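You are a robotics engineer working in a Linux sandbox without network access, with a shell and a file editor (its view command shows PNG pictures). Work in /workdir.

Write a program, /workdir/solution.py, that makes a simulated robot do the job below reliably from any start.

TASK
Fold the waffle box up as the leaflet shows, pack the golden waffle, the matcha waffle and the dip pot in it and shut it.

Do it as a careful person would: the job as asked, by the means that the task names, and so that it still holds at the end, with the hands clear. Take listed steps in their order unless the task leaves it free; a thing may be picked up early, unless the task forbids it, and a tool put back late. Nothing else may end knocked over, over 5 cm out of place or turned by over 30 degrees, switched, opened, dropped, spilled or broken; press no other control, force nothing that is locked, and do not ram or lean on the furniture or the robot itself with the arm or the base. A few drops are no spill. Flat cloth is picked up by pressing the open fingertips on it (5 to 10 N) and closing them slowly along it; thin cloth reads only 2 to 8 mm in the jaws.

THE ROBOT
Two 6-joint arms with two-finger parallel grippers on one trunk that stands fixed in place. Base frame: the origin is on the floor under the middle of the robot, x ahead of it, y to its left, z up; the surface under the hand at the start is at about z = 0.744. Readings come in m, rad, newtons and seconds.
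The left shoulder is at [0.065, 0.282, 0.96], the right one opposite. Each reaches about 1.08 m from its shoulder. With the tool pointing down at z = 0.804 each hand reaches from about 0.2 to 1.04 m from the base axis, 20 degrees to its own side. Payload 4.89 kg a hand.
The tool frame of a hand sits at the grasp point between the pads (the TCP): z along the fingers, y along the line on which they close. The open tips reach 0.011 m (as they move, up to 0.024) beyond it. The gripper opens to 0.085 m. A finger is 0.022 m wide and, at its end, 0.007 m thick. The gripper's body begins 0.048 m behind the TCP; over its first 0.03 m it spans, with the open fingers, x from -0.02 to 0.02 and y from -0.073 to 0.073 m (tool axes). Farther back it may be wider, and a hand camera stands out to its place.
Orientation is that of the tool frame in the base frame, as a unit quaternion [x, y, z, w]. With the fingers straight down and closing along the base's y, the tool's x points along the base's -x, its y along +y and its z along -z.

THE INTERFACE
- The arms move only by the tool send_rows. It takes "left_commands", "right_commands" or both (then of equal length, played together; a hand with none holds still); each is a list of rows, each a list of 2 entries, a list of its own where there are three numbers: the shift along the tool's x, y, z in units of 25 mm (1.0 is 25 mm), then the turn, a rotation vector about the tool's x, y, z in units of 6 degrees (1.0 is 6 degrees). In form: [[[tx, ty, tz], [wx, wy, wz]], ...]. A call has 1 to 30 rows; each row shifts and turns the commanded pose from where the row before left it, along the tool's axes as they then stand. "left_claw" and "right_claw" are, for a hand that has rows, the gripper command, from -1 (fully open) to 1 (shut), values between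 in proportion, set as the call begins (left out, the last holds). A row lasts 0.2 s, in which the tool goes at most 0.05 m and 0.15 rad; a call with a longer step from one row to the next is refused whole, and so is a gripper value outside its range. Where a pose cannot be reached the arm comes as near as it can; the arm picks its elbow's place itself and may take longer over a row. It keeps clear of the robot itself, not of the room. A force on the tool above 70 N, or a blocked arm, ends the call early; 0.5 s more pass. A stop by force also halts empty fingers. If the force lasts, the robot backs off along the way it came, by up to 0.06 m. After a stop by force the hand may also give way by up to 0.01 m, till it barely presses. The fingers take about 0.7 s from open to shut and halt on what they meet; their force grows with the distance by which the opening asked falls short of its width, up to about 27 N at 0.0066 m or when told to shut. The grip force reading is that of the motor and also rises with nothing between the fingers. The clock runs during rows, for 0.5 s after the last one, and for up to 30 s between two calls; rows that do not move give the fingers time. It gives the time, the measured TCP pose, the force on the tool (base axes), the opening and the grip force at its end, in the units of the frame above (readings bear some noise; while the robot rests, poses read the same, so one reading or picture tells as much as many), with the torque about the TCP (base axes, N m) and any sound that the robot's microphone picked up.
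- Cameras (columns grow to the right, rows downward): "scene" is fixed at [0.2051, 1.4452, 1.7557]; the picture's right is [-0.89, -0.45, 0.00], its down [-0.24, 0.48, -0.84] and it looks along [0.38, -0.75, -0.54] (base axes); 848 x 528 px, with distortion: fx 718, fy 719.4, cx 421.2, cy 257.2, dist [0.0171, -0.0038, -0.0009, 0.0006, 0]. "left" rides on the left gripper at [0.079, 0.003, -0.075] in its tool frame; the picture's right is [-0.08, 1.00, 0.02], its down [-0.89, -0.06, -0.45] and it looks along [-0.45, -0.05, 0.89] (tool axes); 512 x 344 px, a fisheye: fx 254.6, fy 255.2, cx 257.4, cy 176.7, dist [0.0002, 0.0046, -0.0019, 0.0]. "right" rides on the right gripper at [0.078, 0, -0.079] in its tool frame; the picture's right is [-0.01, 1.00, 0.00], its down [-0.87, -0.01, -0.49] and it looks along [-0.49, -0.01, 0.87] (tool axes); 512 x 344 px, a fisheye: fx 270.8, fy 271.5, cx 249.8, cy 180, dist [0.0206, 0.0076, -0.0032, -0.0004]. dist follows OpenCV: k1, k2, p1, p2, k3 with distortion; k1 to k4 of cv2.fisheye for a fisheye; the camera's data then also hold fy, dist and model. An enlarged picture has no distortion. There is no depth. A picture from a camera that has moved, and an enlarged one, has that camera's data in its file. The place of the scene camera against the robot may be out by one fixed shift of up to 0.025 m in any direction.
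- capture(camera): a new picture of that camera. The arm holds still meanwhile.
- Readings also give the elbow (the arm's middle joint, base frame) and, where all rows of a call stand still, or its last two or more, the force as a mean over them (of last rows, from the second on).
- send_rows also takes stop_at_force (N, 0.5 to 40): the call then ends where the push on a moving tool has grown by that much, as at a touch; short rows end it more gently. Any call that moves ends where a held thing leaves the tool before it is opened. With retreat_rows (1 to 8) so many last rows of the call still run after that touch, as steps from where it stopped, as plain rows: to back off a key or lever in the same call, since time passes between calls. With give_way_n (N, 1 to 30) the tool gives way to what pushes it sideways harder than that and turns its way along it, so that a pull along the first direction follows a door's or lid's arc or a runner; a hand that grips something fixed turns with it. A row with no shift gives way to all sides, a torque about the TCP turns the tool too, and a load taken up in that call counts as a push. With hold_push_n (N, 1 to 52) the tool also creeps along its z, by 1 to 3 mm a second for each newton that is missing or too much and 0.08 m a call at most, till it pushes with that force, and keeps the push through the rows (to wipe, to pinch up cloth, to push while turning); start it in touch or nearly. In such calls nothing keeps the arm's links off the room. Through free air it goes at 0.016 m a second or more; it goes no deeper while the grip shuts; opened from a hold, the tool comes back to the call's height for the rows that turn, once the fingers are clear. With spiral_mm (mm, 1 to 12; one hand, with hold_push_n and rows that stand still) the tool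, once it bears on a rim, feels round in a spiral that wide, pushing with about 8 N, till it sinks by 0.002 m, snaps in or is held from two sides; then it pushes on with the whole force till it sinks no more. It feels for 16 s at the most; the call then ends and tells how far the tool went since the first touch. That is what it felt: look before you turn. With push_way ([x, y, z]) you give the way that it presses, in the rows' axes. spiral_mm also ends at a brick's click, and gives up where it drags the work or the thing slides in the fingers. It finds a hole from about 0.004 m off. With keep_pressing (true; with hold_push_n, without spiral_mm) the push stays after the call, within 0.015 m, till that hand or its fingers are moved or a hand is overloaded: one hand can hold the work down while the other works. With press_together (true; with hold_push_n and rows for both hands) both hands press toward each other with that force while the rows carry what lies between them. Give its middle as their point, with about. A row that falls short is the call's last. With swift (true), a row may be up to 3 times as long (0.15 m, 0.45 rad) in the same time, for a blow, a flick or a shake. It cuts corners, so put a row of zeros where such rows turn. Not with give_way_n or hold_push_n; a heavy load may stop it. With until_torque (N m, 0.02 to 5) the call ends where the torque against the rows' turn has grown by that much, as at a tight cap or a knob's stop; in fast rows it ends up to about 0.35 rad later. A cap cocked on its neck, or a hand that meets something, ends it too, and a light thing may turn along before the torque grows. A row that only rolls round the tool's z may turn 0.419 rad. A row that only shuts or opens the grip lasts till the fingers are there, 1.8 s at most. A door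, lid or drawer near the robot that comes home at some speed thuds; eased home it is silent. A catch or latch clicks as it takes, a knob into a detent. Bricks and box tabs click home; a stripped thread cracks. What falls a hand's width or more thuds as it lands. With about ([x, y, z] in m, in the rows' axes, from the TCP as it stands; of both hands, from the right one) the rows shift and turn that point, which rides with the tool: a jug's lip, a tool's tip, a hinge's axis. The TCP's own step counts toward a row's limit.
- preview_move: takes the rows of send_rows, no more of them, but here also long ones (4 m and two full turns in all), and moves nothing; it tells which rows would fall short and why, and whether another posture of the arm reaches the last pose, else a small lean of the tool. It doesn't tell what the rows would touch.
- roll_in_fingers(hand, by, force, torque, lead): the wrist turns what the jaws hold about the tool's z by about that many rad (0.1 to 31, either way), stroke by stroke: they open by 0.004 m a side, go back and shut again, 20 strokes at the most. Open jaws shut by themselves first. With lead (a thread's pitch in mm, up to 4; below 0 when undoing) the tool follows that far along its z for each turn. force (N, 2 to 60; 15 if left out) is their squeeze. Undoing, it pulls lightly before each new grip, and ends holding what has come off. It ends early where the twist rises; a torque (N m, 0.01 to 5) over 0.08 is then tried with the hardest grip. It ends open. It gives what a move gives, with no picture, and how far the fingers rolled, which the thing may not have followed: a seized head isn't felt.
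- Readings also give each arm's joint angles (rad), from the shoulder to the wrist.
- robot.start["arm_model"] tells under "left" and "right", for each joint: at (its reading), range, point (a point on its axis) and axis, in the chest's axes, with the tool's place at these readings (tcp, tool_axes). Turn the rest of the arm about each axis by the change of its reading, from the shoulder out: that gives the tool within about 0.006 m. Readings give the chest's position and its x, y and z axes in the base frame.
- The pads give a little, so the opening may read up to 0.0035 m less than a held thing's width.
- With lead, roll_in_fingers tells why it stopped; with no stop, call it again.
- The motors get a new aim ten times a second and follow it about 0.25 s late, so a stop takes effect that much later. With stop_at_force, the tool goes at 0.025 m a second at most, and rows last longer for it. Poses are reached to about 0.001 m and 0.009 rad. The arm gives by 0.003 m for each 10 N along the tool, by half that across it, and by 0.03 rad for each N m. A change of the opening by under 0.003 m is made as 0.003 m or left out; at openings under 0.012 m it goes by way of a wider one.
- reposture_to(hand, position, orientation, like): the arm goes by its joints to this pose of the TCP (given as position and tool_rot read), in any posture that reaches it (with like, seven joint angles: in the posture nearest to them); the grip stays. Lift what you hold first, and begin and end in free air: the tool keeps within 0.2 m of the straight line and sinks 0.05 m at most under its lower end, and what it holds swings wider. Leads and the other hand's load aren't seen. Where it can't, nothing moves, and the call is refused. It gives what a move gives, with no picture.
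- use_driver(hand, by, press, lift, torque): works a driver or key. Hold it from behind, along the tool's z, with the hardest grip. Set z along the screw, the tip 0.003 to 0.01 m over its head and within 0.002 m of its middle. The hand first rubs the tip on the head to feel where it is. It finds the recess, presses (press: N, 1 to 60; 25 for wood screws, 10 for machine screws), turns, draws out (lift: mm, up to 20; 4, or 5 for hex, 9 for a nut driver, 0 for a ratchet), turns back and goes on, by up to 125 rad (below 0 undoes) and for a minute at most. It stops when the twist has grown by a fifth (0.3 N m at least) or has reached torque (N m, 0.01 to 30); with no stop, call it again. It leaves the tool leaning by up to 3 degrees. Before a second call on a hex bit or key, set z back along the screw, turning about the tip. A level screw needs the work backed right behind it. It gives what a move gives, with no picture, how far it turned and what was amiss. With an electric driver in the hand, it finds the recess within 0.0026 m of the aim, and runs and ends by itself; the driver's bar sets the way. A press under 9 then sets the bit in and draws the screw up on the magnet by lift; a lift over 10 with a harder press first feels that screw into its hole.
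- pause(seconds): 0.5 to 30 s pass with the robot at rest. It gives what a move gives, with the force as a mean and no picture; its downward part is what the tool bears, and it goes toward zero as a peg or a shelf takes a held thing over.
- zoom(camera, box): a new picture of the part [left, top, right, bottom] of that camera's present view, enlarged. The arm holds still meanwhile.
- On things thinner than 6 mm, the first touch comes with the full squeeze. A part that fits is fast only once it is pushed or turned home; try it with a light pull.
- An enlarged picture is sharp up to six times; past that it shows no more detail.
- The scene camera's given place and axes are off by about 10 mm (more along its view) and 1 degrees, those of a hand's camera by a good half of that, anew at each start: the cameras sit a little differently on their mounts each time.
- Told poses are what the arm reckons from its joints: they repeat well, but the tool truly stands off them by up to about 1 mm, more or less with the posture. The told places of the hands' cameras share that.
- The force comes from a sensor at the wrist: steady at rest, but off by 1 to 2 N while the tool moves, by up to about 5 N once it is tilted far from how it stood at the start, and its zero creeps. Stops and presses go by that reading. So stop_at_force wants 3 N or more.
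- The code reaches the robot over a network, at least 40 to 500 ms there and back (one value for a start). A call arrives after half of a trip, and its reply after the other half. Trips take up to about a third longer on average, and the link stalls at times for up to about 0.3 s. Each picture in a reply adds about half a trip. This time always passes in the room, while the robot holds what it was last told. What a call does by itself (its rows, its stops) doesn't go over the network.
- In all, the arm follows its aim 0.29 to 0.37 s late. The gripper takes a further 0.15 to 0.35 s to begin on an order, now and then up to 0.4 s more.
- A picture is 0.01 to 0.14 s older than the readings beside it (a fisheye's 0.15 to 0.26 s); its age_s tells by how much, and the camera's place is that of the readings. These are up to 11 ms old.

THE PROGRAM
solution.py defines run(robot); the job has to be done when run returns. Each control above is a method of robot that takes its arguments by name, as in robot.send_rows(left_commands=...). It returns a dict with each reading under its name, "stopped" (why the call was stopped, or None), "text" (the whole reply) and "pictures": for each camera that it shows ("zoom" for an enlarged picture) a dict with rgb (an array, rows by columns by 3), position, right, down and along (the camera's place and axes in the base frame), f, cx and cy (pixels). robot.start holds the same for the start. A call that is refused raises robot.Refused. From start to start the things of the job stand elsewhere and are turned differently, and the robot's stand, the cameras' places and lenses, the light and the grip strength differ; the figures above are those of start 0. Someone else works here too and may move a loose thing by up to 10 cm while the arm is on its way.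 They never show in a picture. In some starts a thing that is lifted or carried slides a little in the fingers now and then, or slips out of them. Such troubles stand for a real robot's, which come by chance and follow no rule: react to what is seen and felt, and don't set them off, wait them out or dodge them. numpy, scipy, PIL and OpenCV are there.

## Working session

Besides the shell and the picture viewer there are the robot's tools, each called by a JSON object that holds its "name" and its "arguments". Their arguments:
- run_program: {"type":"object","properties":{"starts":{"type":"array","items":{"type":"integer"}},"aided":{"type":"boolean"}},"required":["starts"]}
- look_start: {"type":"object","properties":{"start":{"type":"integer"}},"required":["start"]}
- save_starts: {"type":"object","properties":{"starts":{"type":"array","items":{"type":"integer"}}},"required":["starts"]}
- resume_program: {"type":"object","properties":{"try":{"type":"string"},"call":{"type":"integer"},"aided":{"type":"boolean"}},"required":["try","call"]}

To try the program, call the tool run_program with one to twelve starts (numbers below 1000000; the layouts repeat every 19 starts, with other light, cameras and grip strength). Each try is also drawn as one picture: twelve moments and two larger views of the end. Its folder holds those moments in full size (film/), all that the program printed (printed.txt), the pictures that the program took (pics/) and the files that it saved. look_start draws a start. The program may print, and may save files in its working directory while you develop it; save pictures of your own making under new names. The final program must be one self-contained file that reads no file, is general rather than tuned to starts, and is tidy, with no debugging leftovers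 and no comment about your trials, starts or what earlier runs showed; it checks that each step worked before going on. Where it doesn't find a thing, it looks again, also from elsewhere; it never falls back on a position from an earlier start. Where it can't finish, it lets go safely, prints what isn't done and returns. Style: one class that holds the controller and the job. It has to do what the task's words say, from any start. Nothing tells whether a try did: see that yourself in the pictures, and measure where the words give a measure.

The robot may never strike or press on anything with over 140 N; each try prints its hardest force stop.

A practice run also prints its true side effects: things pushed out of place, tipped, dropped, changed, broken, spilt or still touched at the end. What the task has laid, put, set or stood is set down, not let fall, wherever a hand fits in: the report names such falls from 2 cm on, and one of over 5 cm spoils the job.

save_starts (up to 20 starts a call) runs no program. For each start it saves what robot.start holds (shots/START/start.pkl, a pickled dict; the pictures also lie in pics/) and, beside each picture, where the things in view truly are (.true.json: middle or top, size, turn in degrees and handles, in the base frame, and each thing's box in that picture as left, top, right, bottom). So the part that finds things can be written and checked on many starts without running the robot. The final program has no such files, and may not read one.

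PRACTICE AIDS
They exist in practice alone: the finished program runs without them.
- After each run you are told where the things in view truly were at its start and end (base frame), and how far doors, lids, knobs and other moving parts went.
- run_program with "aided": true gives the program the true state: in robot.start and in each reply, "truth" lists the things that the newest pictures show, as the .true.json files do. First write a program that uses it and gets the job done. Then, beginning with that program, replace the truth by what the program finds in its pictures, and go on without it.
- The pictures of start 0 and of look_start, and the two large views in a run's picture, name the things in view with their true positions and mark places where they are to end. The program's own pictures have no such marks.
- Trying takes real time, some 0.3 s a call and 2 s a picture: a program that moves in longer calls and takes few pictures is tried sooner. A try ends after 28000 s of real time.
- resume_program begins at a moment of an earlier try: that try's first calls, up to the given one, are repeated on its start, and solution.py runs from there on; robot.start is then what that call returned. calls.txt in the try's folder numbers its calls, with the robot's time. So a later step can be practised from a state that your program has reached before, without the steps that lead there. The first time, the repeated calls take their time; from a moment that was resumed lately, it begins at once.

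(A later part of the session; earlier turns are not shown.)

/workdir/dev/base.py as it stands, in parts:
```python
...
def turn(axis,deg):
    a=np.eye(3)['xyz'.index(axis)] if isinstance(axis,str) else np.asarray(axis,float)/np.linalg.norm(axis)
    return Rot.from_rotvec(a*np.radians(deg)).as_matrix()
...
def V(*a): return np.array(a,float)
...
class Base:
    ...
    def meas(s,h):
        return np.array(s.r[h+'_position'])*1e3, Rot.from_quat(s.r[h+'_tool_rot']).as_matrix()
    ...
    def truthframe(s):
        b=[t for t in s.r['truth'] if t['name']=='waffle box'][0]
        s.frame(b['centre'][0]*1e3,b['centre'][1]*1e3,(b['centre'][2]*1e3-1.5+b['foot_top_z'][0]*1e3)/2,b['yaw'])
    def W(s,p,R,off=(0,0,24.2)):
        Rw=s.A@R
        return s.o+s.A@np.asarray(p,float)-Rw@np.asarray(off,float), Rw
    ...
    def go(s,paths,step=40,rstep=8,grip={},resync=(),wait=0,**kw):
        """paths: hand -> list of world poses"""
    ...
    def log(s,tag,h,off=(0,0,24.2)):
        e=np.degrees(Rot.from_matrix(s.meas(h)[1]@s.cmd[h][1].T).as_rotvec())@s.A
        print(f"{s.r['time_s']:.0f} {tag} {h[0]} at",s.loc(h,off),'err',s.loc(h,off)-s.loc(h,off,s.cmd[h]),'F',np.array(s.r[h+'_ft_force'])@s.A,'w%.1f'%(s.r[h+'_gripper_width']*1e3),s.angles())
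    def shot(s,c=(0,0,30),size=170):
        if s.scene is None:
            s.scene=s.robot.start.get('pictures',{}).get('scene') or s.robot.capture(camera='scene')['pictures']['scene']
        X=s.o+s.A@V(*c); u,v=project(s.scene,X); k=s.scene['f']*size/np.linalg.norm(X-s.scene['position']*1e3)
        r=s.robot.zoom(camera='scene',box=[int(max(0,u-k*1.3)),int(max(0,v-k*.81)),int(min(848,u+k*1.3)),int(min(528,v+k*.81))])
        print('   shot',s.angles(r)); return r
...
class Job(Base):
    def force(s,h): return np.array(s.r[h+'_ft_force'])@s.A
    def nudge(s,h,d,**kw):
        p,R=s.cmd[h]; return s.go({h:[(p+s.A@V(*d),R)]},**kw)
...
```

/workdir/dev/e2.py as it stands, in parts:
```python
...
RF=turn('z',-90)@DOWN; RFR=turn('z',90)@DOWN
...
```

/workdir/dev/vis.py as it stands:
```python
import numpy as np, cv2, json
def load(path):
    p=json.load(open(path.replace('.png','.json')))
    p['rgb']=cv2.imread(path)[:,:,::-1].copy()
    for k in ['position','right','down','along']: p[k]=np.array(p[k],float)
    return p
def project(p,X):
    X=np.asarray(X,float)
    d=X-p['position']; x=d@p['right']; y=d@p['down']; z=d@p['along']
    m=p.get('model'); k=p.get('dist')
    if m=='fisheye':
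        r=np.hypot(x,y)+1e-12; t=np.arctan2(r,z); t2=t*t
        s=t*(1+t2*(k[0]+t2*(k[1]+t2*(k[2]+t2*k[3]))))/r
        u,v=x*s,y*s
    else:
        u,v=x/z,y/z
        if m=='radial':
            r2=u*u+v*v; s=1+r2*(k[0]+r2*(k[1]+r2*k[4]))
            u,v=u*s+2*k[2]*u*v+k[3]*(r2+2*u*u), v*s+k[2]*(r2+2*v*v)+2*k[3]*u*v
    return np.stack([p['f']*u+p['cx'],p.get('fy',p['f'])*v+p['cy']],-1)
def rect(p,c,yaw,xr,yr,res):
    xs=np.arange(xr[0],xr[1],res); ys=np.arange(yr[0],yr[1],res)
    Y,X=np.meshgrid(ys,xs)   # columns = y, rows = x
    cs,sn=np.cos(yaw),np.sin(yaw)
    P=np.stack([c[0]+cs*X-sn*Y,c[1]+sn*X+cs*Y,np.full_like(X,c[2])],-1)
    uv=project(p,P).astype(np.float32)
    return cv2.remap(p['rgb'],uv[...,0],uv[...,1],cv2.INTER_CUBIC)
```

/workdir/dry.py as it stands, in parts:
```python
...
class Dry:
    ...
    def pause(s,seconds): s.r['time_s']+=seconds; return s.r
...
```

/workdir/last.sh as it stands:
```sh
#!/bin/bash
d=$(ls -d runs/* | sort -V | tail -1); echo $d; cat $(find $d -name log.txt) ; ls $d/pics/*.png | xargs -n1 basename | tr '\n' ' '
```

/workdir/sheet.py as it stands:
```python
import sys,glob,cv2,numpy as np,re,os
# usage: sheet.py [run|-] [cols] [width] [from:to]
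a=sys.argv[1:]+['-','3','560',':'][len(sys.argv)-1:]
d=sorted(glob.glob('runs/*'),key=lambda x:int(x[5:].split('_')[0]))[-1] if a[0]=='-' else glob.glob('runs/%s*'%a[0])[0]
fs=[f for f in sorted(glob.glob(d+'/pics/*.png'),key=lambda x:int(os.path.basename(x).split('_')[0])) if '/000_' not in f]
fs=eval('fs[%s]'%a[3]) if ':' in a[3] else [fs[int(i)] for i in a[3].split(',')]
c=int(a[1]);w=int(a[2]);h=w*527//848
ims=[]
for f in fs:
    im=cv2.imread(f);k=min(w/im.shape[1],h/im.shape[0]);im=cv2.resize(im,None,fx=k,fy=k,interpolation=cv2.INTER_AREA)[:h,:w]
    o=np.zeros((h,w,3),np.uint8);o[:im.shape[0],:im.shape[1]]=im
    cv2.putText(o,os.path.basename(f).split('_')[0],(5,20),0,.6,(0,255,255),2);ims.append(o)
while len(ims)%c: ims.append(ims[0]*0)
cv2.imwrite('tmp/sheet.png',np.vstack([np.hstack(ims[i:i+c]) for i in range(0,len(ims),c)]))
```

{"name": "resume_program", "arguments": {"try": "029_start9", "call": 172, "aided": true}}

```text
start 9: the program ran to its end; ended at 455 s after 20 calls; force stops 0; side effects: waffle box front is still touched; waffle box roll is still touched; picture: runs/030_start9/film.png
truly, at the start (base frame, m): waffle box middle [0.703, 0.255, 0.742], turned 20.0 degrees; golden waffle middle [1.013, -0.119, 0.751], turned -70.0 degrees; waffle box inside top [0.703, 0.257, 0.744], turned 20.0 degrees; matcha waffle middle [0.846, -0.094, 0.751], turned 73.0 degrees; dip pot middle [0.951, 0.035, 0.752], turned 44.0 degrees; waffle box left lid wing middle [0.532, 0.41, 0.742], turned to 0.0 degrees (shut 90.0, open 0.0); waffle box left back ear middle [0.557, 0.311, 0.742], turned to 0.0 degrees (shut 90.0, open 0.0); waffle box lid middle [0.634, 0.444, 0.742], turned to 0.0 degrees (shut 90.0, open 0.0); waffle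 box back wall middle [0.667, 0.352, 0.742], turned to -0.0 degrees (shut 90.0, open 0.0); waffle box left side middle [0.592, 0.215, 0.742], turned to -0.0 degrees (shut 90.0, open 0.0); waffle box lid flap middle [0.601, 0.532, 0.742], turned to 0.0 degrees (shut 90.0, open 0.0); waffle box right lid wing middle [0.733, 0.484, 0.742], turned to 0.0 degrees (shut 90.0, open 0.0); waffle box right back ear middle [0.778, 0.392, 0.742], turned to 0.0 degrees (shut 90.0, open 0.0); waffle box right side middle [0.814, 0.296, 0.742], turned to -0.0 degrees (shut 90.0, open 0.0); waffle box left front ear middle [0.628, 0.118, 0.742], turned to -0.0 degrees (shut 90.0, open 0.0); waffle box front wall middle [0.739, 0.158, 0.742], turned to -0.0 degrees (shut 90.0, open 0.0)
truly, at the end (base frame, m): waffle box middle [0.703, 0.252, 0.742], turned 21.0 degrees; golden waffle middle [1.013, -0.119, 0.751], turned -70.0 degrees; matcha waffle middle [0.846, -0.094, 0.751], turned 73.0 degrees; dip pot middle [0.951, 0.035, 0.752], turned 44.0 degrees; waffle box wall top middle [0.729, 0.184, 0.796], turned to 82.1 degrees (shut 90.0, open 0.0); waffle box front wall middle [0.73, 0.181, 0.769], turned to 89.5 degrees (shut 90.0, open 0.0); waffle box inner wall middle [0.727, 0.187, 0.77], turned to 97.1 degrees (shut 90.0, open 0.0); waffle box right front ear middle [0.787, 0.206, 0.769], turned to 89.6 degrees (shut 90.0, open 0.0); waffle box left lid wing middle [0.554, 0.403, 0.798], turned to 90.5 degrees (shut 90.0, open 0.0); waffle box right side middle [0.789, 0.285, 0.769], turned to 88.8 degrees (shut 90.0, open 0.0); waffle box left side middle [0.617, 0.22, 0.769], turned to 88.8 degrees (shut 90.0, open 0.0); waffle box lid flap middle [0.613, 0.492,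 0.819], turned to 95.8 degrees (shut 90.0, open 0.0); waffle box lid middle [0.634, 0.436, 0.778], turned to -0.6 degrees (shut 90.0, open 0.0); waffle box right back ear middle [0.735, 0.346, 0.769], turned to 84.7 degrees (shut 90.0, open 0.0); waffle box left back ear middle [0.617, 0.302, 0.769], turned to 84.5 degrees (shut 90.0, open 0.0); waffle box back wall middle [0.667, 0.348, 0.75], turned to 17.1 degrees (shut 90.0, open 0.0)
truly, parts that move: waffle box left lid wing turns from 90 (shut) to 0 (open) degrees: 0 at the start, 0 to 164.1 on the way, 90.5 at the end; waffle box left back ear turns from 90 (shut) to 0 (open) degrees: 0 at the start, 0 to 86.8 on the way, 84.5 at the end; waffle box lid turns from 90 (shut) to 0 (open) degrees: 0 at the start, -0.6 to 4.5 on the way, -0.6 at the end; waffle box back wall turns from 90 (shut) to 0 (open) degrees: -0 at the start, -0.1 to 55.7 on the way, 17.1 at the end; waffle box left side turns from 90 (shut) to 0 (open) degrees: -0 at the start, -0 to 88.8 on the way, 88.8 at the end; waffle box lid flap turns from 90 (shut) to 0 (open) degrees: 0 at the start, 0 to 159.9 on the way, 95.8 at the end; waffle box right lid wing turns from 90 (shut) to 0 (open) degrees: 0 at the start, 0 to 166.4 on the way, 99.4 at the end; waffle box right back ear turns from 90 (shut) to 0 (open) degrees: 0 at the start, 0 to 84.7 on the way, 84.7 at the end
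```

```bash
cd /workdir && ./last.sh 2>/dev/null | sed -E 's/ (LBE|RBE|LFE|RFE|LS|RS|FW|IW|WT)=[0-9.]+//g'; python3 sheet.py - 2 560; tail -1 runs/030*/calls.txt
```

```text
runs/030_start9
410 top l at [-53.2 225.7  12.3] err [-1.   0.7  0.4] F [-0.4 -1.6  1.7] w0.0 box[0.  0.  1.2] y21 t0 LLW=164.1 LF=95.8 RLW=76.4
418 rel l at [-79.6 225.8  91. ] err [-0.2  0.8 -0.6] F [ 0.3 -0.6 -0.6] w0.0 box[0.  0.  1.2] y21 t0 LLW=98 RLW=76.4 LF=95.8
424 top l at [ 52.1 226.   11.6] err [-0.1  1.  -0.3] F [ 2.6 -0.   1.7] w0.0 box[0.  0.  1.2] y21 t0 RLW=166.4 LF=95.8 LLW=98
432 rel l at [ 78.8 225.4  90.7] err [-0.7  0.4 -0.9] F [ 0.7 -0.3  0.2] w0.0 box[0.  0.  1.2] y21 t0 RLW=99.4 LLW=98 LF=95.8
441 hold r at [ -0.9 -83.8  50.7] err [0.1 0.2 7.7] F [-4.2 -0.7 15.1] w0.0 box[-1.3 -0.6  1.2] y21 t0 LLW=98 LF=95.8
445 grip l at [-85.1 235.3  28.2] err [-0.1  0.3  0.2] F [-2.1  0.8 -0.1] w2.9 box[-0.4 -0.9  1.2] y21 t0 LLW=90.8 LF=95.8
449 up l at [-85.3 133.9 151.8] err [-0.3  1.1 -0.3] F [ 1.3  1.2 -1.1] w2.9 box[ 0.6 -1.3  2.2] y21 t0 LLW=90.9 LF=95.8 L=4.5 BW=55.7
451 dn l at [-84.9 200.4 103.8] err [ 0.1 -0.1  0.1] F [1.1 0.6 0.2] w2.9 box[ 0.2 -2.2  1.2] y21 t0 LLW=90.5 LF=95.8 L=1.3 BW=28.8
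453 open l at [-85.  200.5 102.9] err [-0.  -0.  -0.8] F [ 0.9 -0.9 -0.4] w30.1 box[ 0.2 -2.2  1.2] y21 t0 LLW=90.5 LF=95.8 L=-0.6 BW=17.1
455 away l at [-84.9 195.7 160.5] err [ 0.1 -0.4 -0.8] F [ 1.2 -0.8 -0.5] w30.1 box[ 0.2 -2.2  1.2] y21 t0 LLW=90.5 LF=95.8 L=-0.6
   shot box[ 0.2 -2.2  1.2] y21 t0 LLW=90.5 LF=95.8 L=-0.6 BW=17.1
219_zoom.png 240_scene.png 241_zoom.png 192 455.1 s zoom
```

```bash
cd /workdir && cat > dev/r.py <<'E'
def run(robot):
    s=Job(robot); s.truthframe()
    e=lambda a:V(0,np.cos(np.radians(a)),np.sin(np.radians(a)))
    def C(b,l,tilt,r,gap=0): return s.W(V(0,76.5,1.5)+53.2*e(b)+r*e(b+l)+(1.5+gap)*e(b+l-90),turn('x',tilt)@RF,(-11,0,24.2))
    s.go({L:[s.W((0,260,180),turn('x',-20)@RF),s.W((0,310,100),turn('x',-50)@RF),C(17,0,-50,160,15),C(17,0,-50,125,15)]},grip={L:0})
    s.go({L:[C(b,0,-50,125) for b in (25,40,55)]+[C(70,0,-40,125),C(85,5,-30,125)]},wait=1); s.log('b',L)
    for l,t in ((15,-25),(30,-20),(45,-15),(55,-15),(65,-10),(72,-10),(80,-5),(85,-5),(90,-5),(92,-5),(95,-5)):
        s.go({L:[C(90,l,t,125)]},step=10,wait=1); s.log('l%d'%l,L)
        if l in (45,72): s.shot((0,0,60),160)
        if s.force(L)[2]>20: break
    s.shot((0,0,60),160)
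    s.r=robot.pause(seconds=15); s.log('held',L)
    for l in (90,86,80,70,60,40):
        s.go({L:[C(90,l,-10,125)]},step=10,wait=1); s.log('r%d'%l,L)
    s.r=robot.pause(seconds=5); s.log('held',L)
    s.shot((0,0,60),160)
E
cat dev/base.py dev/e2.py dev/r.py > solution.py; python3 dry.py 9
```

```text
   shot box[0.  0.  1.2] y20 t0
```

{"name": "resume_program", "arguments": {"try": "030_start9", "call": 192, "aided": true}}

```text
start 9: the program crashed; ended at 491 s after 15 calls; force stops 1, the hardest at 80 N; side effects: waffle box front is still touched; waffle box roll is still touched; waffle box lid is still touched; picture: runs/031_start9/film.png
truly, at the start (base frame, m): waffle box middle [0.703, 0.255, 0.742], turned 20.0 degrees; golden waffle middle [1.013, -0.119, 0.751], turned -70.0 degrees; waffle box inside top [0.703, 0.257, 0.744], turned 20.0 degrees; matcha waffle middle [0.846, -0.094, 0.751], turned 73.0 degrees; dip pot middle [0.951, 0.035, 0.752], turned 44.0 degrees; waffle box left lid wing middle [0.532, 0.41, 0.742], turned to 0.0 degrees (shut 90.0, open 0.0); waffle box left back ear middle [0.557, 0.311, 0.742], turned to 0.0 degrees (shut 90.0, open 0.0); waffle box lid middle [0.634, 0.444, 0.742], turned to 0.0 degrees (shut 90.0, open 0.0); waffle box back wall middle [0.667, 0.352, 0.742], turned to -0.0 degrees (shut 90.0, open 0.0); waffle box left side middle [0.592, 0.215, 0.742], turned to -0.0 degrees (shut 90.0, open 0.0); waffle box lid flap middle [0.601, 0.532, 0.742], turned to 0.0 degrees (shut 90.0, open 0.0); waffle box right lid wing middle [0.733, 0.484, 0.742], turned to 0.0 degrees (shut 90.0, open 0.0); waffle box right back ear middle [0.778, 0.392, 0.742], turned to 0.0 degrees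 (shut 90.0, open 0.0); waffle box right side middle [0.814, 0.296, 0.742], turned to -0.0 degrees (shut 90.0, open 0.0); waffle box left front ear middle [0.628, 0.118, 0.742], turned to -0.0 degrees (shut 90.0, open 0.0); waffle box front wall middle [0.739, 0.158, 0.742], turned to -0.0 degrees (shut 90.0, open 0.0)
truly, at the end (base frame, m): waffle box middle [0.705, 0.251, 0.742], turned 20.0 degrees; golden waffle middle [1.013, -0.119, 0.751], turned -70.0 degrees; matcha waffle middle [0.846, -0.094, 0.751], turned 73.0 degrees; dip pot middle [0.951, 0.035, 0.752], turned 44.0 degrees; waffle box wall top middle [0.731, 0.183, 0.795], turned to 94.8 degrees (shut 90.0, open 0.0); waffle box lid flap middle [0.727, 0.191, 0.818], turned to 95.7 degrees (shut 90.0, open 0.0); waffle box front wall middle [0.732, 0.179, 0.769], turned to 89.5 degrees (shut 90.0, open 0.0); waffle box lid middle [0.702, 0.259, 0.818], turned to 71.4 degrees (shut 90.0, open 0.0); waffle box right lid wing middle [0.784, 0.279, 0.8], turned to 99.3 degrees (shut 90.0, open 0.0); waffle box left lid wing middle [0.624, 0.22, 0.799], turned to 90.5 degrees (shut 90.0, open 0.0); waffle box right side middle [0.791, 0.283, 0.769], turned to 89.8 degrees (shut 90.0, open 0.0); waffle box left side middle [0.619, 0.22, 0.769], turned to 89.8 degrees (shut 90.0, open 0.0); waffle box back wall middle [0.678, 0.323, 0.769], turned to 90.4 degrees (shut 90.0, open 0.0); waffle box right back ear middle [0.738, 0.342, 0.769], turned to 90.0 degrees (shut 90.0, open 0.0); waffle box leaflet middle [1.071, 0.407, 0.873], turned -46.0 degrees
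truly, parts that move: waffle box left lid wing turns from 90 (shut) to 0 (open) degrees: 0 at the start, 0 to 164.1 on the way, 90.5 at the end; waffle box left back ear turns from 90 (shut) to 0 (open) degrees: 0 at the start, 0 to 90.1 on the way, 90 at the end; waffle box lid turns from 90 (shut) to 0 (open) degrees: 0 at the start, -0.6 to 71.4 on the way, 71.4 at the end; waffle box back wall turns from 90 (shut) to 0 (open) degrees: -0 at the start, -0.1 to 90.5 on the way, 90.4 at the end; waffle box left side turns from 90 (shut) to 0 (open) degrees: -0 at the start, -0 to 89.8 on the way, 89.8 at the end; waffle box lid flap turns from 90 (shut) to 0 (open) degrees: 0 at the start, 0 to 95.9 on the way, 95.7 at the end; waffle box right lid wing turns from 90 (shut) to 0 (open) degrees: 0 at the start, 0 to 166.4 on the way, 99.3 at the end; waffle box right back ear turns from 90 (shut) to 0 (open) degrees: 0 at the start, 0 to 90.1 on the way, 90 at the end
Traceback (most recent call last):
  File "solution.py", line 237, in run
    s.go({L:[C(90,l,-10,125)]},step=10,wait=1); s.log('r%d'%l,L)
    ~~~~^^^^^^^^^^^^^^^^^^^^^^^^^^^^^^^^^^^^^^
  File "solution.py", line 88, in go
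    if 'short by' in s.r['text'] or 'limit' in str(s.r['stopped']): raise RuntimeError('short')
                                                                    ^^^^^^^^^^^^^^^^^^^^^^^^^^^
RuntimeError: short
```

```bash
cd /workdir && ./last.sh 2>/dev/null | sed -E 's/ (LFE|RFE|FW|IW|WT)=[0-9.]+//g'; python3 sheet.py - 2 700 -4:; tail -1 runs/031*/calls.txt
```

```text
runs/031_start9
461 b l at [  0.3  93.  175.4] err [0.3 0.8 1.4] F [-2.3  1.1 -1.9] w0.0 box[0.  0.  3.2] y21 t1 LF=95.8 L=9.6 RLW=99.3 LLW=90.5 RS=88.8 LS=88.8 BW=80.5 LBE=88.9 RBE=88.9
463 l15 l at [  0.2  55.6 172.5] err [0.2 0.1 1.3] F [-0.7  1.7 -1.2] w0.0 box[0.  0.  2.2] y21 t1 LF=95.8 L=13.4 RLW=99.3 LLW=90.5 RS=88.8 LS=88.8 BW=90.5 LBE=90 RBE=90
465 l30 l at [  0.4  26.1 161.2] err [0.4 0.5 1.2] F [-0.7  1.  -0.1] w0.0 box[0.4 0.9 2.2] y21 t1 LF=95.8 L=28.3 RLW=99.3 LLW=90.5 RS=88.8 LS=88.8 BW=90.5 LBE=90 RBE=90
467 l45 l at [  0.8   0.3 142.5] err [0.8 0.5 1.2] F [-0.2  0.7 -0.1] w0.0 box[0.4 0.9 2.2] y21 t0 LF=95.8 L=43.6 RLW=99.3 LLW=90.5 RS=88.8 LS=88.8 BW=90.5 RBE=90 LBE=90
   shot box[0.4 0.9 2.2] y21 t0 LF=95.8 L=43.5 RLW=99.3 LLW=90.5 RS=88.8 LS=88.8 BW=90.5 RBE=90 LBE=90
469 l55 l at [  0.4 -13.9 126.5] err [0.4 0.5 1.7] F [-0.8  1.2  0. ] w0.0 box[0.4 0.9 2.2] y21 t0 LF=95.8 L=53.4 RLW=99.3 LLW=90.5 RS=88.8 LS=88.8 BW=90.5 RBE=90 LBE=90
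470 l65 l at [  0.4 -24.6 108.7] err [0.4 0.8 1.8] F [0.2 0.8 1. ] w0.0 box[0.4 0.9 1.2] y21 t0 LF=95.8 L=63.2 RLW=99.3 LLW=90.5 RS=88.8 LS=88.8 BW=90.5 RBE=90 LBE=90
472 l72 l at [  0.9 -30.4  94.9] err [0.9 0.7 2.1] F [-0.7  0.3  0.7] w0.0 box[0.4 0.9 1.2] y21 t0 LF=95.8 L=70.2 RLW=99.3 LLW=90.5 RS=88.8 LS=88.8 BW=90.5 RBE=90 LBE=90
   shot box[0.4 0.9 1.2] y21 t0 LF=95.8 L=70.2 RLW=99.3 LLW=90.5 RS=88.8 LS=88.8 BW=90.5 RBE=90 LBE=90
   !! reach,gap,q6 margins [245.9   8.9 108.1]
473 l80 l at [  0.9 -31.9  93.5] err [ 0.9  3.5 16.6] F [-8.5 12.3 32.8] w0.0 box[0.  0.  2.2] y21 t0 LF=95.9 L=71 RLW=99.3 LLW=90.5 RS=88.9 LS=88.9 BW=90.5 RBE=90.1 LBE=90.1
   shot box[0.  0.  2.2] y21 t0 LF=95.9 L=71 RLW=99.3 LLW=90.5 RS=88.9 LS=88.9 BW=90.5 RBE=90.1 LBE=90.1
489 held l at [  1.4 -32.6  92.4] err [ 1.4  2.8 15.4] F [-5.2 10.2 30.5] w0.0 box[ 0.9 -0.4  1.2] y20 t0 LF=95.8 L=71.4 RLW=99.3 LLW=90.5 RS=89.8 LS=89.8 BW=90.5 RBE=90.1 LBE=90.1
   !! reach,gap,q6 margins [245.9   8.7 108.6]
   >> ['stopped in row 4 (left hand): the force on the tool passed its limit at 80 N (the readings are from after the stop); the commanded pose is now the mea']
243_zoom.png 249_scene.png 250_zoom.png 254_zoom.png 256_zoom.png 207 490.7 s send_rows
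```

View /workdir/tmp/sheet.png

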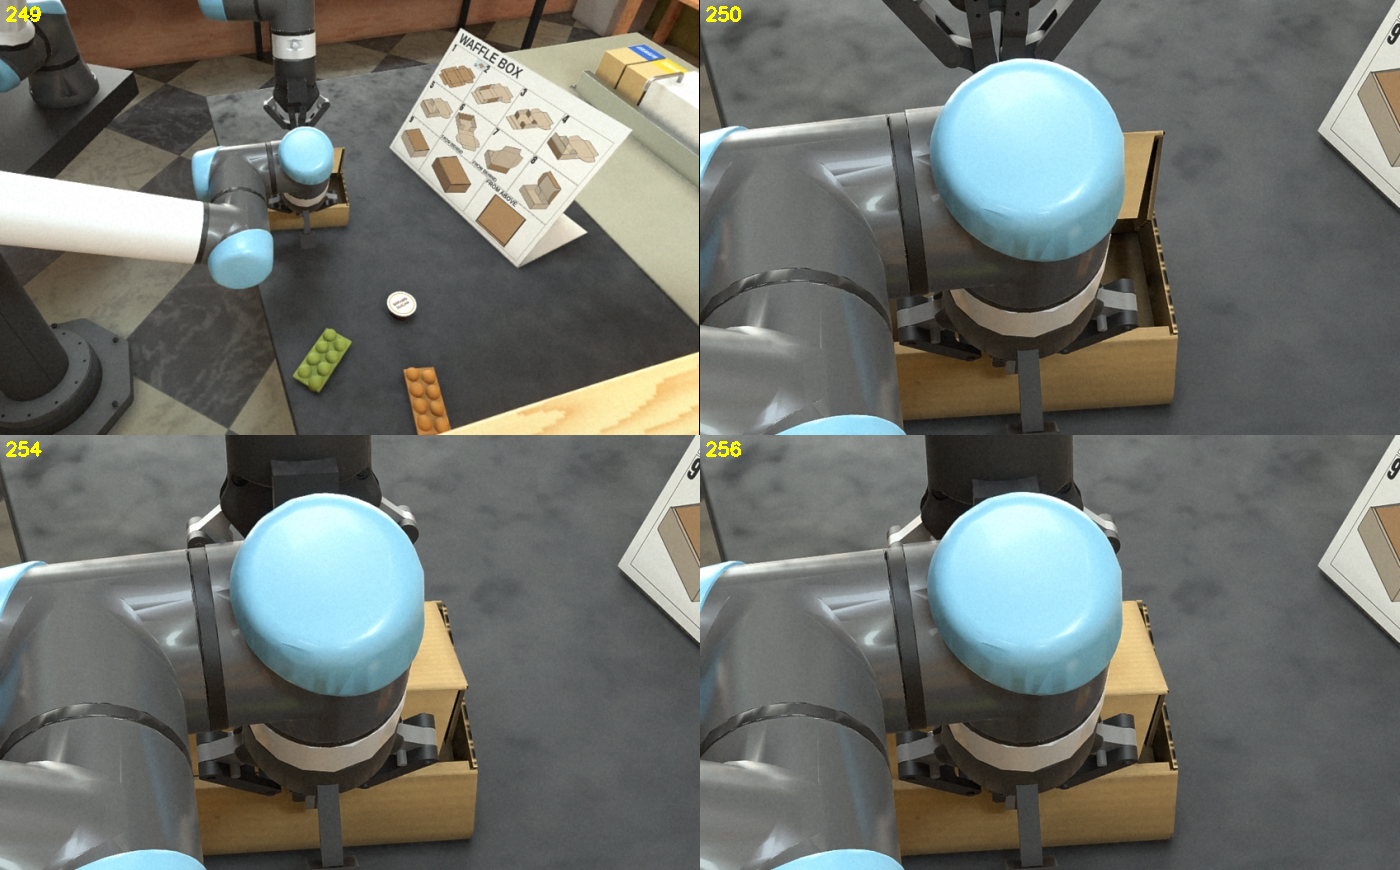

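```bash
cd /workdir && cat > dev/r.py <<'E'
def run(robot):
    s=Job(robot); s.truthframe()
    for d in [(0,6,0),(0,0,-4),(0,0,-4),(0,-1,-5),(0,-2,-6),(0,-3,-6),(0,-3,-6),(0,-3,-6),(0,-1,-3),(0,0,-3),(0,0,-3),(0,0,-3),(0,0,-3)]:
        s.nudge(L,d,wait=1); s.log('dn',L)
        if s.force(L)[2]>20: break
    s.r=robot.pause(seconds=15); s.log('held',L)
    for d in [(0,0,8),(0,0,8),(0,0,8),(0,0,10),(0,5,15),(0,20,30)]:
        s.nudge(L,d,wait=1); s.log('up',L)
    s.r=robot.pause(seconds=5); s.log('held',L)
E
cat dev/base.py dev/e2.py dev/r.py > solution.py
```

```text
(no output)
```

{"name": "resume_program", "arguments": {"try": "031_start9", "call": 202, "aided": true}}

```text
start 9: the program ran to its end; ended at 506 s after 13 calls; force stops 0; side effects: waffle box front is still touched; waffle box roll is still touched; waffle box lid is still touched; picture: runs/032_start9/film.png
truly, at the start (base frame, m): waffle box middle [0.703, 0.255, 0.742], turned 20.0 degrees; golden waffle middle [1.013, -0.119, 0.751], turned -70.0 degrees; waffle box inside top [0.703, 0.257, 0.744], turned 20.0 degrees; matcha waffle middle [0.846, -0.094, 0.751], turned 73.0 degrees; dip pot middle [0.951, 0.035, 0.752], turned 44.0 degrees; waffle box left lid wing middle [0.532, 0.41, 0.742], turned to 0.0 degrees (shut 90.0, open 0.0); waffle box left back ear middle [0.557, 0.311, 0.742], turned to 0.0 degrees (shut 90.0, open 0.0); waffle box lid middle [0.634, 0.444, 0.742], turned to 0.0 degrees (shut 90.0, open 0.0); waffle box back wall middle [0.667, 0.352, 0.742], turned to -0.0 degrees (shut 90.0, open 0.0); waffle box left side middle [0.592, 0.215, 0.742], turned to -0.0 degrees (shut 90.0, open 0.0); waffle box lid flap middle [0.601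, 0.532, 0.742], turned to 0.0 degrees (shut 90.0, open 0.0); waffle box right lid wing middle [0.733, 0.484, 0.742], turned to 0.0 degrees (shut 90.0, open 0.0); waffle box right back ear middle [0.778, 0.392, 0.742], turned to 0.0 degrees (shut 90.0, open 0.0); waffle box right side middle [0.814, 0.296, 0.742], turned to -0.0 degrees (shut 90.0, open 0.0); waffle box left front ear middle [0.628, 0.118, 0.742], turned to -0.0 degrees (shut 90.0, open 0.0); waffle box front wall middle [0.739, 0.158, 0.742], turned to -0.0 degrees (shut 90.0, open 0.0)
truly, at the end (base frame, m): waffle box middle [0.703, 0.252, 0.742], turned 20.0 degrees; golden waffle middle [1.013, -0.119, 0.751], turned -70.0 degrees; matcha waffle middle [0.846, -0.094, 0.751], turned 73.0 degrees; dip pot middle [0.951, 0.035, 0.752], turned 44.0 degrees; waffle box wall top middle [0.729, 0.183, 0.795], turned to 91.4 degrees (shut 90.0, open 0.0); waffle box front wall middle [0.73, 0.18, 0.769], turned to 89.5 degrees (shut 90.0, open 0.0); waffle box lid flap middle [0.712, 0.228, 0.88], turned to 95.6 degrees (shut 90.0, open 0.0); waffle box inner wall middle [0.727, 0.187, 0.769], turned to 87.8 degrees (shut 90.0, open 0.0); waffle box left front ear middle [0.67, 0.162, 0.769], turned to 89.6 degrees (shut 90.0, open 0.0); waffle box lid middle [0.69, 0.288, 0.845], turned to 56.4 degrees (shut 90.0, open 0.0); waffle box right lid wing middle [0.774, 0.301, 0.834], turned to 99.3 degrees (shut 90.0, open 0.0); waffle box left lid wing middle [0.614, 0.242, 0.834], turned to 90.5 degrees (shut 90.0, open 0.0); waffle box right side middle [0.789, 0.284, 0.769], turned to 89.3 degrees (shut 90.0, open 0.0); waffle box left side middle [0.617, 0.22, 0.769], turned to 89.3 degrees (shut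 90.0, open 0.0); waffle box back wall middle [0.674, 0.329, 0.768], turned to 77.8 degrees (shut 90.0, open 0.0); waffle box right back ear middle [0.736, 0.343, 0.769], turned to 88.8 degrees (shut 90.0, open 0.0)
truly, parts that move: waffle box left lid wing turns from 90 (shut) to 0 (open) degrees: 0 at the start, 0 to 90.5 on the way, 90.5 at the end; waffle box left back ear turns from 90 (shut) to 0 (open) degrees: 0 at the start, 0 to 90 on the way, 90 at the end; waffle box lid turns from 90 (shut) to 0 (open) degrees: 0 at the start, -0.6 to 71.2 on the way, 56.4 at the end; waffle box back wall turns from 90 (shut) to 0 (open) degrees: -0 at the start, -0 to 90.5 on the way, 77.8 at the end; waffle box left side turns from 90 (shut) to 0 (open) degrees: -0 at the start, -0 to 89.3 on the way, 89.3 at the end; waffle box lid flap turns from 90 (shut) to 0 (open) degrees: 0 at the start, 0 to 95.8 on the way, 95.6 at the end; waffle box right lid wing turns from 90 (shut) to 0 (open) degrees: 0 at the start, 0 to 99.4 on the way, 99.3 at the end; waffle box right back ear turns from 90 (shut) to 0 (open) degrees: 0 at the start, 0 to 90.1 on the way, 88.8 at the end
```

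```bash
cd /workdir && ./last.sh 2>/dev/null | sed -E 's/ (LFE|RFE|FW|IW|WT|LS|RS)=[0-9.]+//g'; tail -1 runs/032*/calls.txt
```

```text
runs/032_start9
473 dn l at [  0.5 -25.6  94.6] err [-0.1  0.  -0.2] F [-0.7 -0.6  0.5] w0.0 box[0.  0.  1.2] y21 t0 LF=95.8 L=69.2 RLW=99.3 LLW=90.5 BW=90.4 RBE=90
474 dn l at [  0.4 -25.5  91.1] err [-0.2  0.1  0.3] F [-0.1 -1.2  2.5] w0.0 box[0.  0.  1.2] y21 t0 LF=95.7 L=70.8 RLW=99.3 LLW=90.5 BW=90.4 RBE=90
475 dn l at [  0.5 -25.4  90.8] err [-0.2  0.2  3.9] F [-1.6  0.3 10.3] w0.0 box[0.  0.  1.2] y21 t0 LF=95.4 L=71.2 RLW=99.3 LLW=90.5 BW=90.2 RBE=89.7
476 dn l at [  0.2 -25.6  90.5] err [-0.4  1.   8.6] F [-3.6  3.5 19.1] w0.0 box[0.  0.  1.2] y21 t0 LF=95.3 L=71.2 RLW=99.3 LLW=90.5 BW=90.1 RBE=89.7
478 dn l at [  0.2 -26.1  90.1] err [-0.4  2.5 14.2] F [-9.7 10.6 32.4] w0.0 box[0.  0.  1.2] y21 t0 LF=95.7 L=70.9 RLW=99.3 LLW=90.5 BW=90.5 RBE=90.1
493 held l at [  0.8 -26.6  89.6] err [ 0.2  2.  13.7] F [-8.5  8.6 31. ] w0.0 box[-0.4 -0.9  1.2] y20 t0 LF=95.6 L=71.2 RLW=99.3 LLW=90.5 BW=90.5 RBE=90.1
495 up l at [  0.7 -26.5  89.8] err [0.1 2.  6. ] F [-3.   6.1 15.5] w0.0 box[-0.4 -0.9  1.2] y20 t0 LF=95.6 L=71.2 RLW=99.3 LLW=90.5 BW=90.5 RBE=90.1
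496 up l at [ -0.1 -28.4  91.1] err [-0.7  0.2 -0.7] F [-0.2 -0.   1.1] w0.0 box[-0.4 -0.9  1.2] y20 t0 LF=95.6 L=71.2 RLW=99.3 LLW=90.5 BW=90.5 RBE=90
497 up l at [  0.5 -28.3  99.4] err [-0.1  0.3 -0.4] F [-0.4 -0.1  0.7] w0.0 box[-0.4 -0.9  1.2] y20 t0 LF=95.6 L=67.7 RLW=99.3 LLW=90.5 BW=90.4 RBE=90
498 up l at [  0.3 -28.3 109. ] err [-0.3  0.3 -0.8] F [-0.2  0.2 -0.2] w0.0 box[-0.4 -0.9  1.2] y20 t0 LF=95.6 L=63.9 RLW=99.3 LLW=90.5 BW=90.2 RBE=89.8
499 up l at [  0.3 -23.9 124.2] err [-0.4 -0.4 -0.6] F [-0.8 -0.7 -0.4] w0.0 box[-0.4 -0.9  1.2] y20 t0 LF=95.6 L=61 RLW=99.3 LLW=90.5 BW=87 RBE=89.4
501 up l at [  0.8  -3.4 154.2] err [ 0.2  0.2 -0.6] F [-1.3 -1.1  1. ] w0.0 box[-0.4 -0.9  1.2] y20 t0 LF=95.6 L=56.3 RLW=99.3 LLW=90.5 BW=77.8 RBE=88.8
506 held l at [  0.8  -3.4 154.1] err [ 0.2  0.2 -0.7] F [-1.3 -1.   1.1] w0.0 box[-0.4 -0.9  1.2] y20 t0 LF=95.6 L=56.4 RLW=99.3 LLW=90.5 BW=77.8 RBE=88.8
215 506.3 s pause
```

```bash
cd /workdir && cat > dev/r.py <<'E'
def run(robot):
    s=Job(robot); s.truthframe()
    s.nudge(R,(0,-3,14),wait=2); s.cmd[R]=s.meas(R); s.log('up',R)
    RH=turn('x',45)@RFR
    s.go({R:[s.W((0,-80,60),RH),s.W((0,-69,60),RH)]},step=5,wait=1); s.log('push',R)
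    s.nudge(L,(0,-3,-10),wait=1); s.log('dn',L)
    s.go({R:[s.W((0,-100,70),RH),s.W((0,-170,170),RH)]},wait=1); s.log('back',R)
    for d in [(0,-2,-10),(0,-1,-10),(0,-1,-5),(0,0,-3),(0,0,-3),(0,0,-3),(0,0,-4),(0,0,-4)]:
        s.nudge(L,d,wait=1); s.log('dn',L)
        if s.force(L)[2]>20: break
    s.r=robot.pause(seconds=15); s.log('held',L)
    for d in [(0,0,10),(0,0,8),(0,0,8),(0,0,10),(0,5,15),(0,20,60)]:
        s.nudge(L,d,wait=1); s.log('up',L)
    s.r=robot.pause(seconds=15); s.log('held',L)
    s.shot((0,0,60),160)
E
cat dev/base.py dev/e2.py dev/r.py > solution.py
```

```text
(no output)
```

{"name": "resume_program", "arguments": {"try": "031_start9", "call": 202, "aided": true}}

```text
start 9: the program ran to its end; ended at 527 s after 22 calls; force stops 0; side effects: waffle box lid is still touched; picture: runs/033_start9/film.png
truly, at the start (base frame, m): waffle box middle [0.703, 0.255, 0.742], turned 20.0 degrees; golden waffle middle [1.013, -0.119, 0.751], turned -70.0 degrees; waffle box inside top [0.703, 0.257, 0.744], turned 20.0 degrees; matcha waffle middle [0.846, -0.094, 0.751], turned 73.0 degrees; dip pot middle [0.951, 0.035, 0.752], turned 44.0 degrees; waffle box left lid wing middle [0.532, 0.41, 0.742], turned to 0.0 degrees (shut 90.0, open 0.0); waffle box left back ear middle [0.557, 0.311, 0.742], turned to 0.0 degrees (shut 90.0, open 0.0); waffle box lid middle [0.634, 0.444, 0.742], turned to 0.0 degrees (shut 90.0, open 0.0); waffle box back wall middle [0.667, 0.352, 0.742], turned to -0.0 degrees (shut 90.0, open 0.0); waffle box left side middle [0.592, 0.215, 0.742], turned to -0.0 degrees (shut 90.0, open 0.0); waffle box lid flap middle [0.601, 0.532, 0.742], turned to 0.0 degrees (shut 90.0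, open 0.0); waffle box right lid wing middle [0.733, 0.484, 0.742], turned to 0.0 degrees (shut 90.0, open 0.0); waffle box right back ear middle [0.778, 0.392, 0.742], turned to 0.0 degrees (shut 90.0, open 0.0); waffle box right side middle [0.814, 0.296, 0.742], turned to -0.0 degrees (shut 90.0, open 0.0); waffle box left front ear middle [0.628, 0.118, 0.742], turned to -0.0 degrees (shut 90.0, open 0.0); waffle box front wall middle [0.739, 0.158, 0.742], turned to -0.0 degrees (shut 90.0, open 0.0)
truly, at the end (base frame, m): waffle box middle [0.702, 0.253, 0.742], turned 21.0 degrees; golden waffle middle [1.013, -0.119, 0.751], turned -70.0 degrees; matcha waffle middle [0.846, -0.094, 0.751], turned 73.0 degrees; dip pot middle [0.951, 0.035, 0.752], turned 44.0 degrees; waffle box lid flap middle [0.713, 0.225, 0.876], turned to 95.6 degrees (shut 90.0, open 0.0); waffle box lid middle [0.69, 0.286, 0.844], turned to 57.0 degrees (shut 90.0, open 0.0); waffle box right lid wing middle [0.774, 0.301, 0.832], turned to 99.2 degrees (shut 90.0, open 0.0); waffle box left lid wing middle [0.614, 0.24, 0.832], turned to 90.5 degrees (shut 90.0, open 0.0); waffle box wall top middle [0.728, 0.184, 0.796], turned to 81.7 degrees (shut 90.0, open 0.0); waffle box front wall middle [0.729, 0.181, 0.769], turned to 89.5 degrees (shut 90.0, open 0.0); waffle box right side middle [0.788, 0.286, 0.769], turned to 89.6 degrees (shut 90.0, open 0.0); waffle box back wall middle [0.674, 0.33, 0.768], turned to 79.0 degrees (shut 90.0, open 0.0); waffle box left side middle [0.617, 0.221, 0.769], turned to 89.6 degrees (shut 90.0, open 0.0); waffle box right back ear middle [0.735, 0.344, 0.769], turned to 88.9 degrees (shut 90.0, open 0.0); waffle box left back ear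 middle [0.618, 0.3, 0.769], turned to 88.9 degrees (shut 90.0, open 0.0); waffle box leaflet middle [1.071, 0.407, 0.873], turned -46.0 degrees
truly, parts that move: waffle box left lid wing turns from 90 (shut) to 0 (open) degrees: 0 at the start, 0 to 90.5 on the way, 90.5 at the end; waffle box left back ear turns from 90 (shut) to 0 (open) degrees: 0 at the start, 0 to 90 on the way, 88.9 at the end; waffle box lid turns from 90 (shut) to 0 (open) degrees: 0 at the start, 0 to 92.5 on the way, 57 at the end; waffle box back wall turns from 90 (shut) to 0 (open) degrees: -0 at the start, -0 to 90.5 on the way, 79 at the end; waffle box left side turns from 90 (shut) to 0 (open) degrees: -0 at the start, -0 to 89.6 on the way, 89.6 at the end; waffle box lid flap turns from 90 (shut) to 0 (open) degrees: 0 at the start, 0 to 108 on the way, 95.6 at the end; waffle box right lid wing turns from 90 (shut) to 0 (open) degrees: 0 at the start, 0 to 99.3 on the way, 99.2 at the end; waffle box right back ear turns from 90 (shut) to 0 (open) degrees: 0 at the start, 0 to 90 on the way, 88.9 at the end
```

```bash
cd /workdir && ./last.sh 2>/dev/null | sed -E 's/ (LFE|RFE|FW|IW|WT|LS|RS)=[0-9.]+//g'; tail -1 runs/033*/calls.txt
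```

```text
runs/033_start9
473 up r at [ -2.4 -85.5  56.7] err [0. 0. 0.] F [-0.1  0.4  0.1] w0.0 box[0.  0.  1.2] y21 t0 LF=95.8 L=70.3 RLW=99.3 LLW=90.5 BW=90.5 RBE=90 LBE=90
475 push r at [  0.5 -69.9  61.4] err [ 0.5 -0.9  1.4] F [-0.8 -1.   2.4] w0.0 box[-0.9  0.4  1.2] y21 t0 LF=106.2 L=70.5 RLW=99.3 LLW=90.5 BW=90.4 RBE=89.9 LBE=89.9
476 dn l at [  0.5 -34.7  84.9] err [-0.2 -0.1  0.1] F [0.6 0.8 0.9] w0.0 box[-0.9  0.4  1.2] y21 t0 LF=108 L=75 RLW=99.3 LLW=90.5 BW=90.4 RBE=90 LBE=90
478 back r at [  -0.1 -170.4  170.9] err [-0.1 -0.4  0.9] F [-1.1  0.8  0.1] w0.0 box[-0.9  0.4  1.2] y21 t0 L=75.5 LF=98.1 RLW=99.3 LLW=90.5 BW=90.3 RBE=89.8 LBE=89.8
480 dn l at [  1.  -37.2  74.2] err [ 0.3 -0.6 -0.6] F [-0.5 -0.5  0.5] w0.0 box[-0.9  0.4  1.2] y21 t0 L=80.1 LF=97 RLW=99.3 LLW=90.5 BW=90.5 RBE=90 LBE=90
481 dn l at [  1.1 -37.7  64.3] err [ 0.5 -0.1 -0.5] F [ 0.1 -0.7  0.6] w0.0 box[-0.9  0.4  1.2] y21 t0 L=85.5 LF=95.7 RLW=99.3 LLW=90.5 BW=90.4 RBE=89.9 LBE=89.9
482 dn l at [  0.8 -38.7  59.4] err [ 0.2 -0.1 -0.4] F [-0.4  0.5  0.8] w0.0 box[-0.9  0.4  1.2] y21 t0 L=88.1 LF=95.6 RLW=99.3 LLW=90.5 BW=90.5 RBE=90 LBE=90
483 dn l at [  0.6 -38.6  56.3] err [-0.  -0.1 -0.5] F [ 0.1 -0.6  0.7] w0.0 box[-0.9  0.4  1.2] y21 t0 L=89.9 LF=95.6 RLW=99.3 LLW=90.5 BW=90.4 RBE=90 LBE=90
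484 dn l at [  0.6 -38.6  53.7] err [ 0.   0.  -0.1] F [ 0.7 -0.3  1.5] w0.0 box[-0.9  0.4  1.2] y21 t0 L=91.4 LF=95.6 RLW=99.3 LLW=90.5 BW=90.4 RBE=90 LBE=90
486 dn l at [  1.1 -38.8  51.5] err [ 0.4 -0.2  0.7] F [-0.4 -0.2  4.4] w0.0 box[-0.9  0.4  1.2] y21 t0 L=92.3 LF=95.6 RLW=99.3 LLW=90.5 BW=90.4 RBE=90 LBE=90
487 dn l at [  1.1 -38.9  51.2] err [ 0.5 -0.3  4.4] F [-2.2  0.6 12.8] w0.0 box[-0.9  0.4  1.2] y21 t0 L=92.3 LF=95.6 RLW=99.3 LLW=90.5 BW=90.5 RBE=90 LBE=90
488 dn l at [  1.1 -38.8  51.1] err [ 0.5 -0.2  8.3] F [-4.   1.2 19.5] w0.0 box[-0.9  0.4  1.2] y21 t0 L=92.3 LF=95.8 RLW=99.3 LLW=90.5 BW=90.5 RBE=90 LBE=90
504 held l at [  1.  -38.7  50.9] err [ 0.3 -0.1  8.1] F [-3.3  0.9 18.8] w0.0 box[-0.9  0.4  1.2] y21 t0 L=92.5 LF=98.2 RLW=99.3 LLW=90.5 BW=90.5 RBE=90 LBE=90
505 up l at [  0.9 -38.7  52. ] err [ 0.3 -0.1 -0.8] F [-0.  -0.3  0.2] w0.0 box[-0.9  0.4  1.2] y21 t0 L=92.3 LF=95.7 RLW=99.3 LLW=90.5 BW=90.3 RBE=89.8 LBE=89.8
506 up l at [  1.1 -38.9  60.1] err [ 0.5 -0.3 -0.7] F [-0.1 -0.4 -0.2] w0.0 box[-0.9  0.4  1.2] y21 t0 L=88.3 LF=95.6 RLW=99.3 LLW=90.5 BW=90 RBE=89.6 LBE=89.6
507 up l at [  1.  -38.6  68. ] err [ 0.3  0.  -0.8] F [ 0.1 -0.5  0.2] w0.0 box[-0.9  0.4  1.2] y21 t0 L=85.4 LF=95.6 RLW=99.3 LLW=90.5 BW=88.6 RBE=89.5 LBE=89.5
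509 up l at [  1.  -38.5  77.7] err [ 0.4  0.1 -1.1] F [-0.6 -0.1  0.2] w0.0 box[-0.9  0.4  1.2] y21 t0 LF=95.6 L=82.4 RLW=99.3 LLW=90.5 BW=86.8 RBE=89.4 LBE=89.4
510 up l at [  0.8 -33.6  92.9] err [ 0.1 -0.  -0.9] F [-0.5 -0.4  0.6] w0.0 box[-0.9  0.4  1.2] y21 t0 LF=95.6 L=76.3 RLW=99.2 LLW=90.5 BW=86 RBE=89.4 LBE=89.4
511 up l at [  1.2 -13.8 152.8] err [ 0.5 -0.2 -1. ] F [-0.5 -0.8 -0.1] w0.0 box[-0.9  0.4  1.2] y21 t0 LF=95.6 L=56.9 RLW=99.2 LLW=90.5 BW=79 RBE=88.9 LBE=88.9
527 held l at [  1.1 -13.9 152.7] err [ 0.5 -0.3 -1.1] F [-0.6 -0.8 -0.2] w0.0 box[-0.9  0.4  1.2] y21 t0 LF=95.6 L=57 RLW=99.2 LLW=90.5 BW=79 RBE=88.9 LBE=88.9
   shot box[-0.9  0.4  1.2] y21 t0 LF=95.6 L=57 RLW=99.2 LLW=90.5 BW=79 RBE=88.9 LBE=88.9
278_scene.png 279_zoom.png 224 527.2 s zoom
```

```bash
cd /workdir
cat tmp/top.py; ls tmp
```

```text
import sys,pickle; sys.path.insert(0,'dev')
from vis import *
ims=[]
for i in range(19):
    s=pickle.load(open(f'shots/{i}/start.pkl','rb'))
    b=[t for t in json.load(open(f'shots/{i}/pics/000_scene.true.json'))['things'] if t['name']=='waffle box'][0]
    res=.004
    im=rect(s['pictures']['scene'],[0,0,b['foot_top_z'][0]],0,(.3,1.4),(-.8,.9),res)[:,:,::-1].copy()
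    for y,c in [(.42,(0,255,0)),(-.42,(0,0,255))]:
        cv2.circle(im,(int((y+.8)/res),int((.06-.3)/res)),int(.927/res),c,1)
    im=im[::-1,::-1].copy(); cv2.putText(im,str(i),(5,25),0,.8,(255,0,255),2); ims.append(im)
ims.append(ims[0]*0)
cv2.imwrite('tmp/top.png',np.vstack([np.hstack(ims[k:k+4]) for k in range(0,20,4)]))
blank.png
g.png
g.py
geo.py
log.txt
m0.png
m1.png
m2.png
m3.png
mont.py
r.py
sheet.png
top.png
top.py
```

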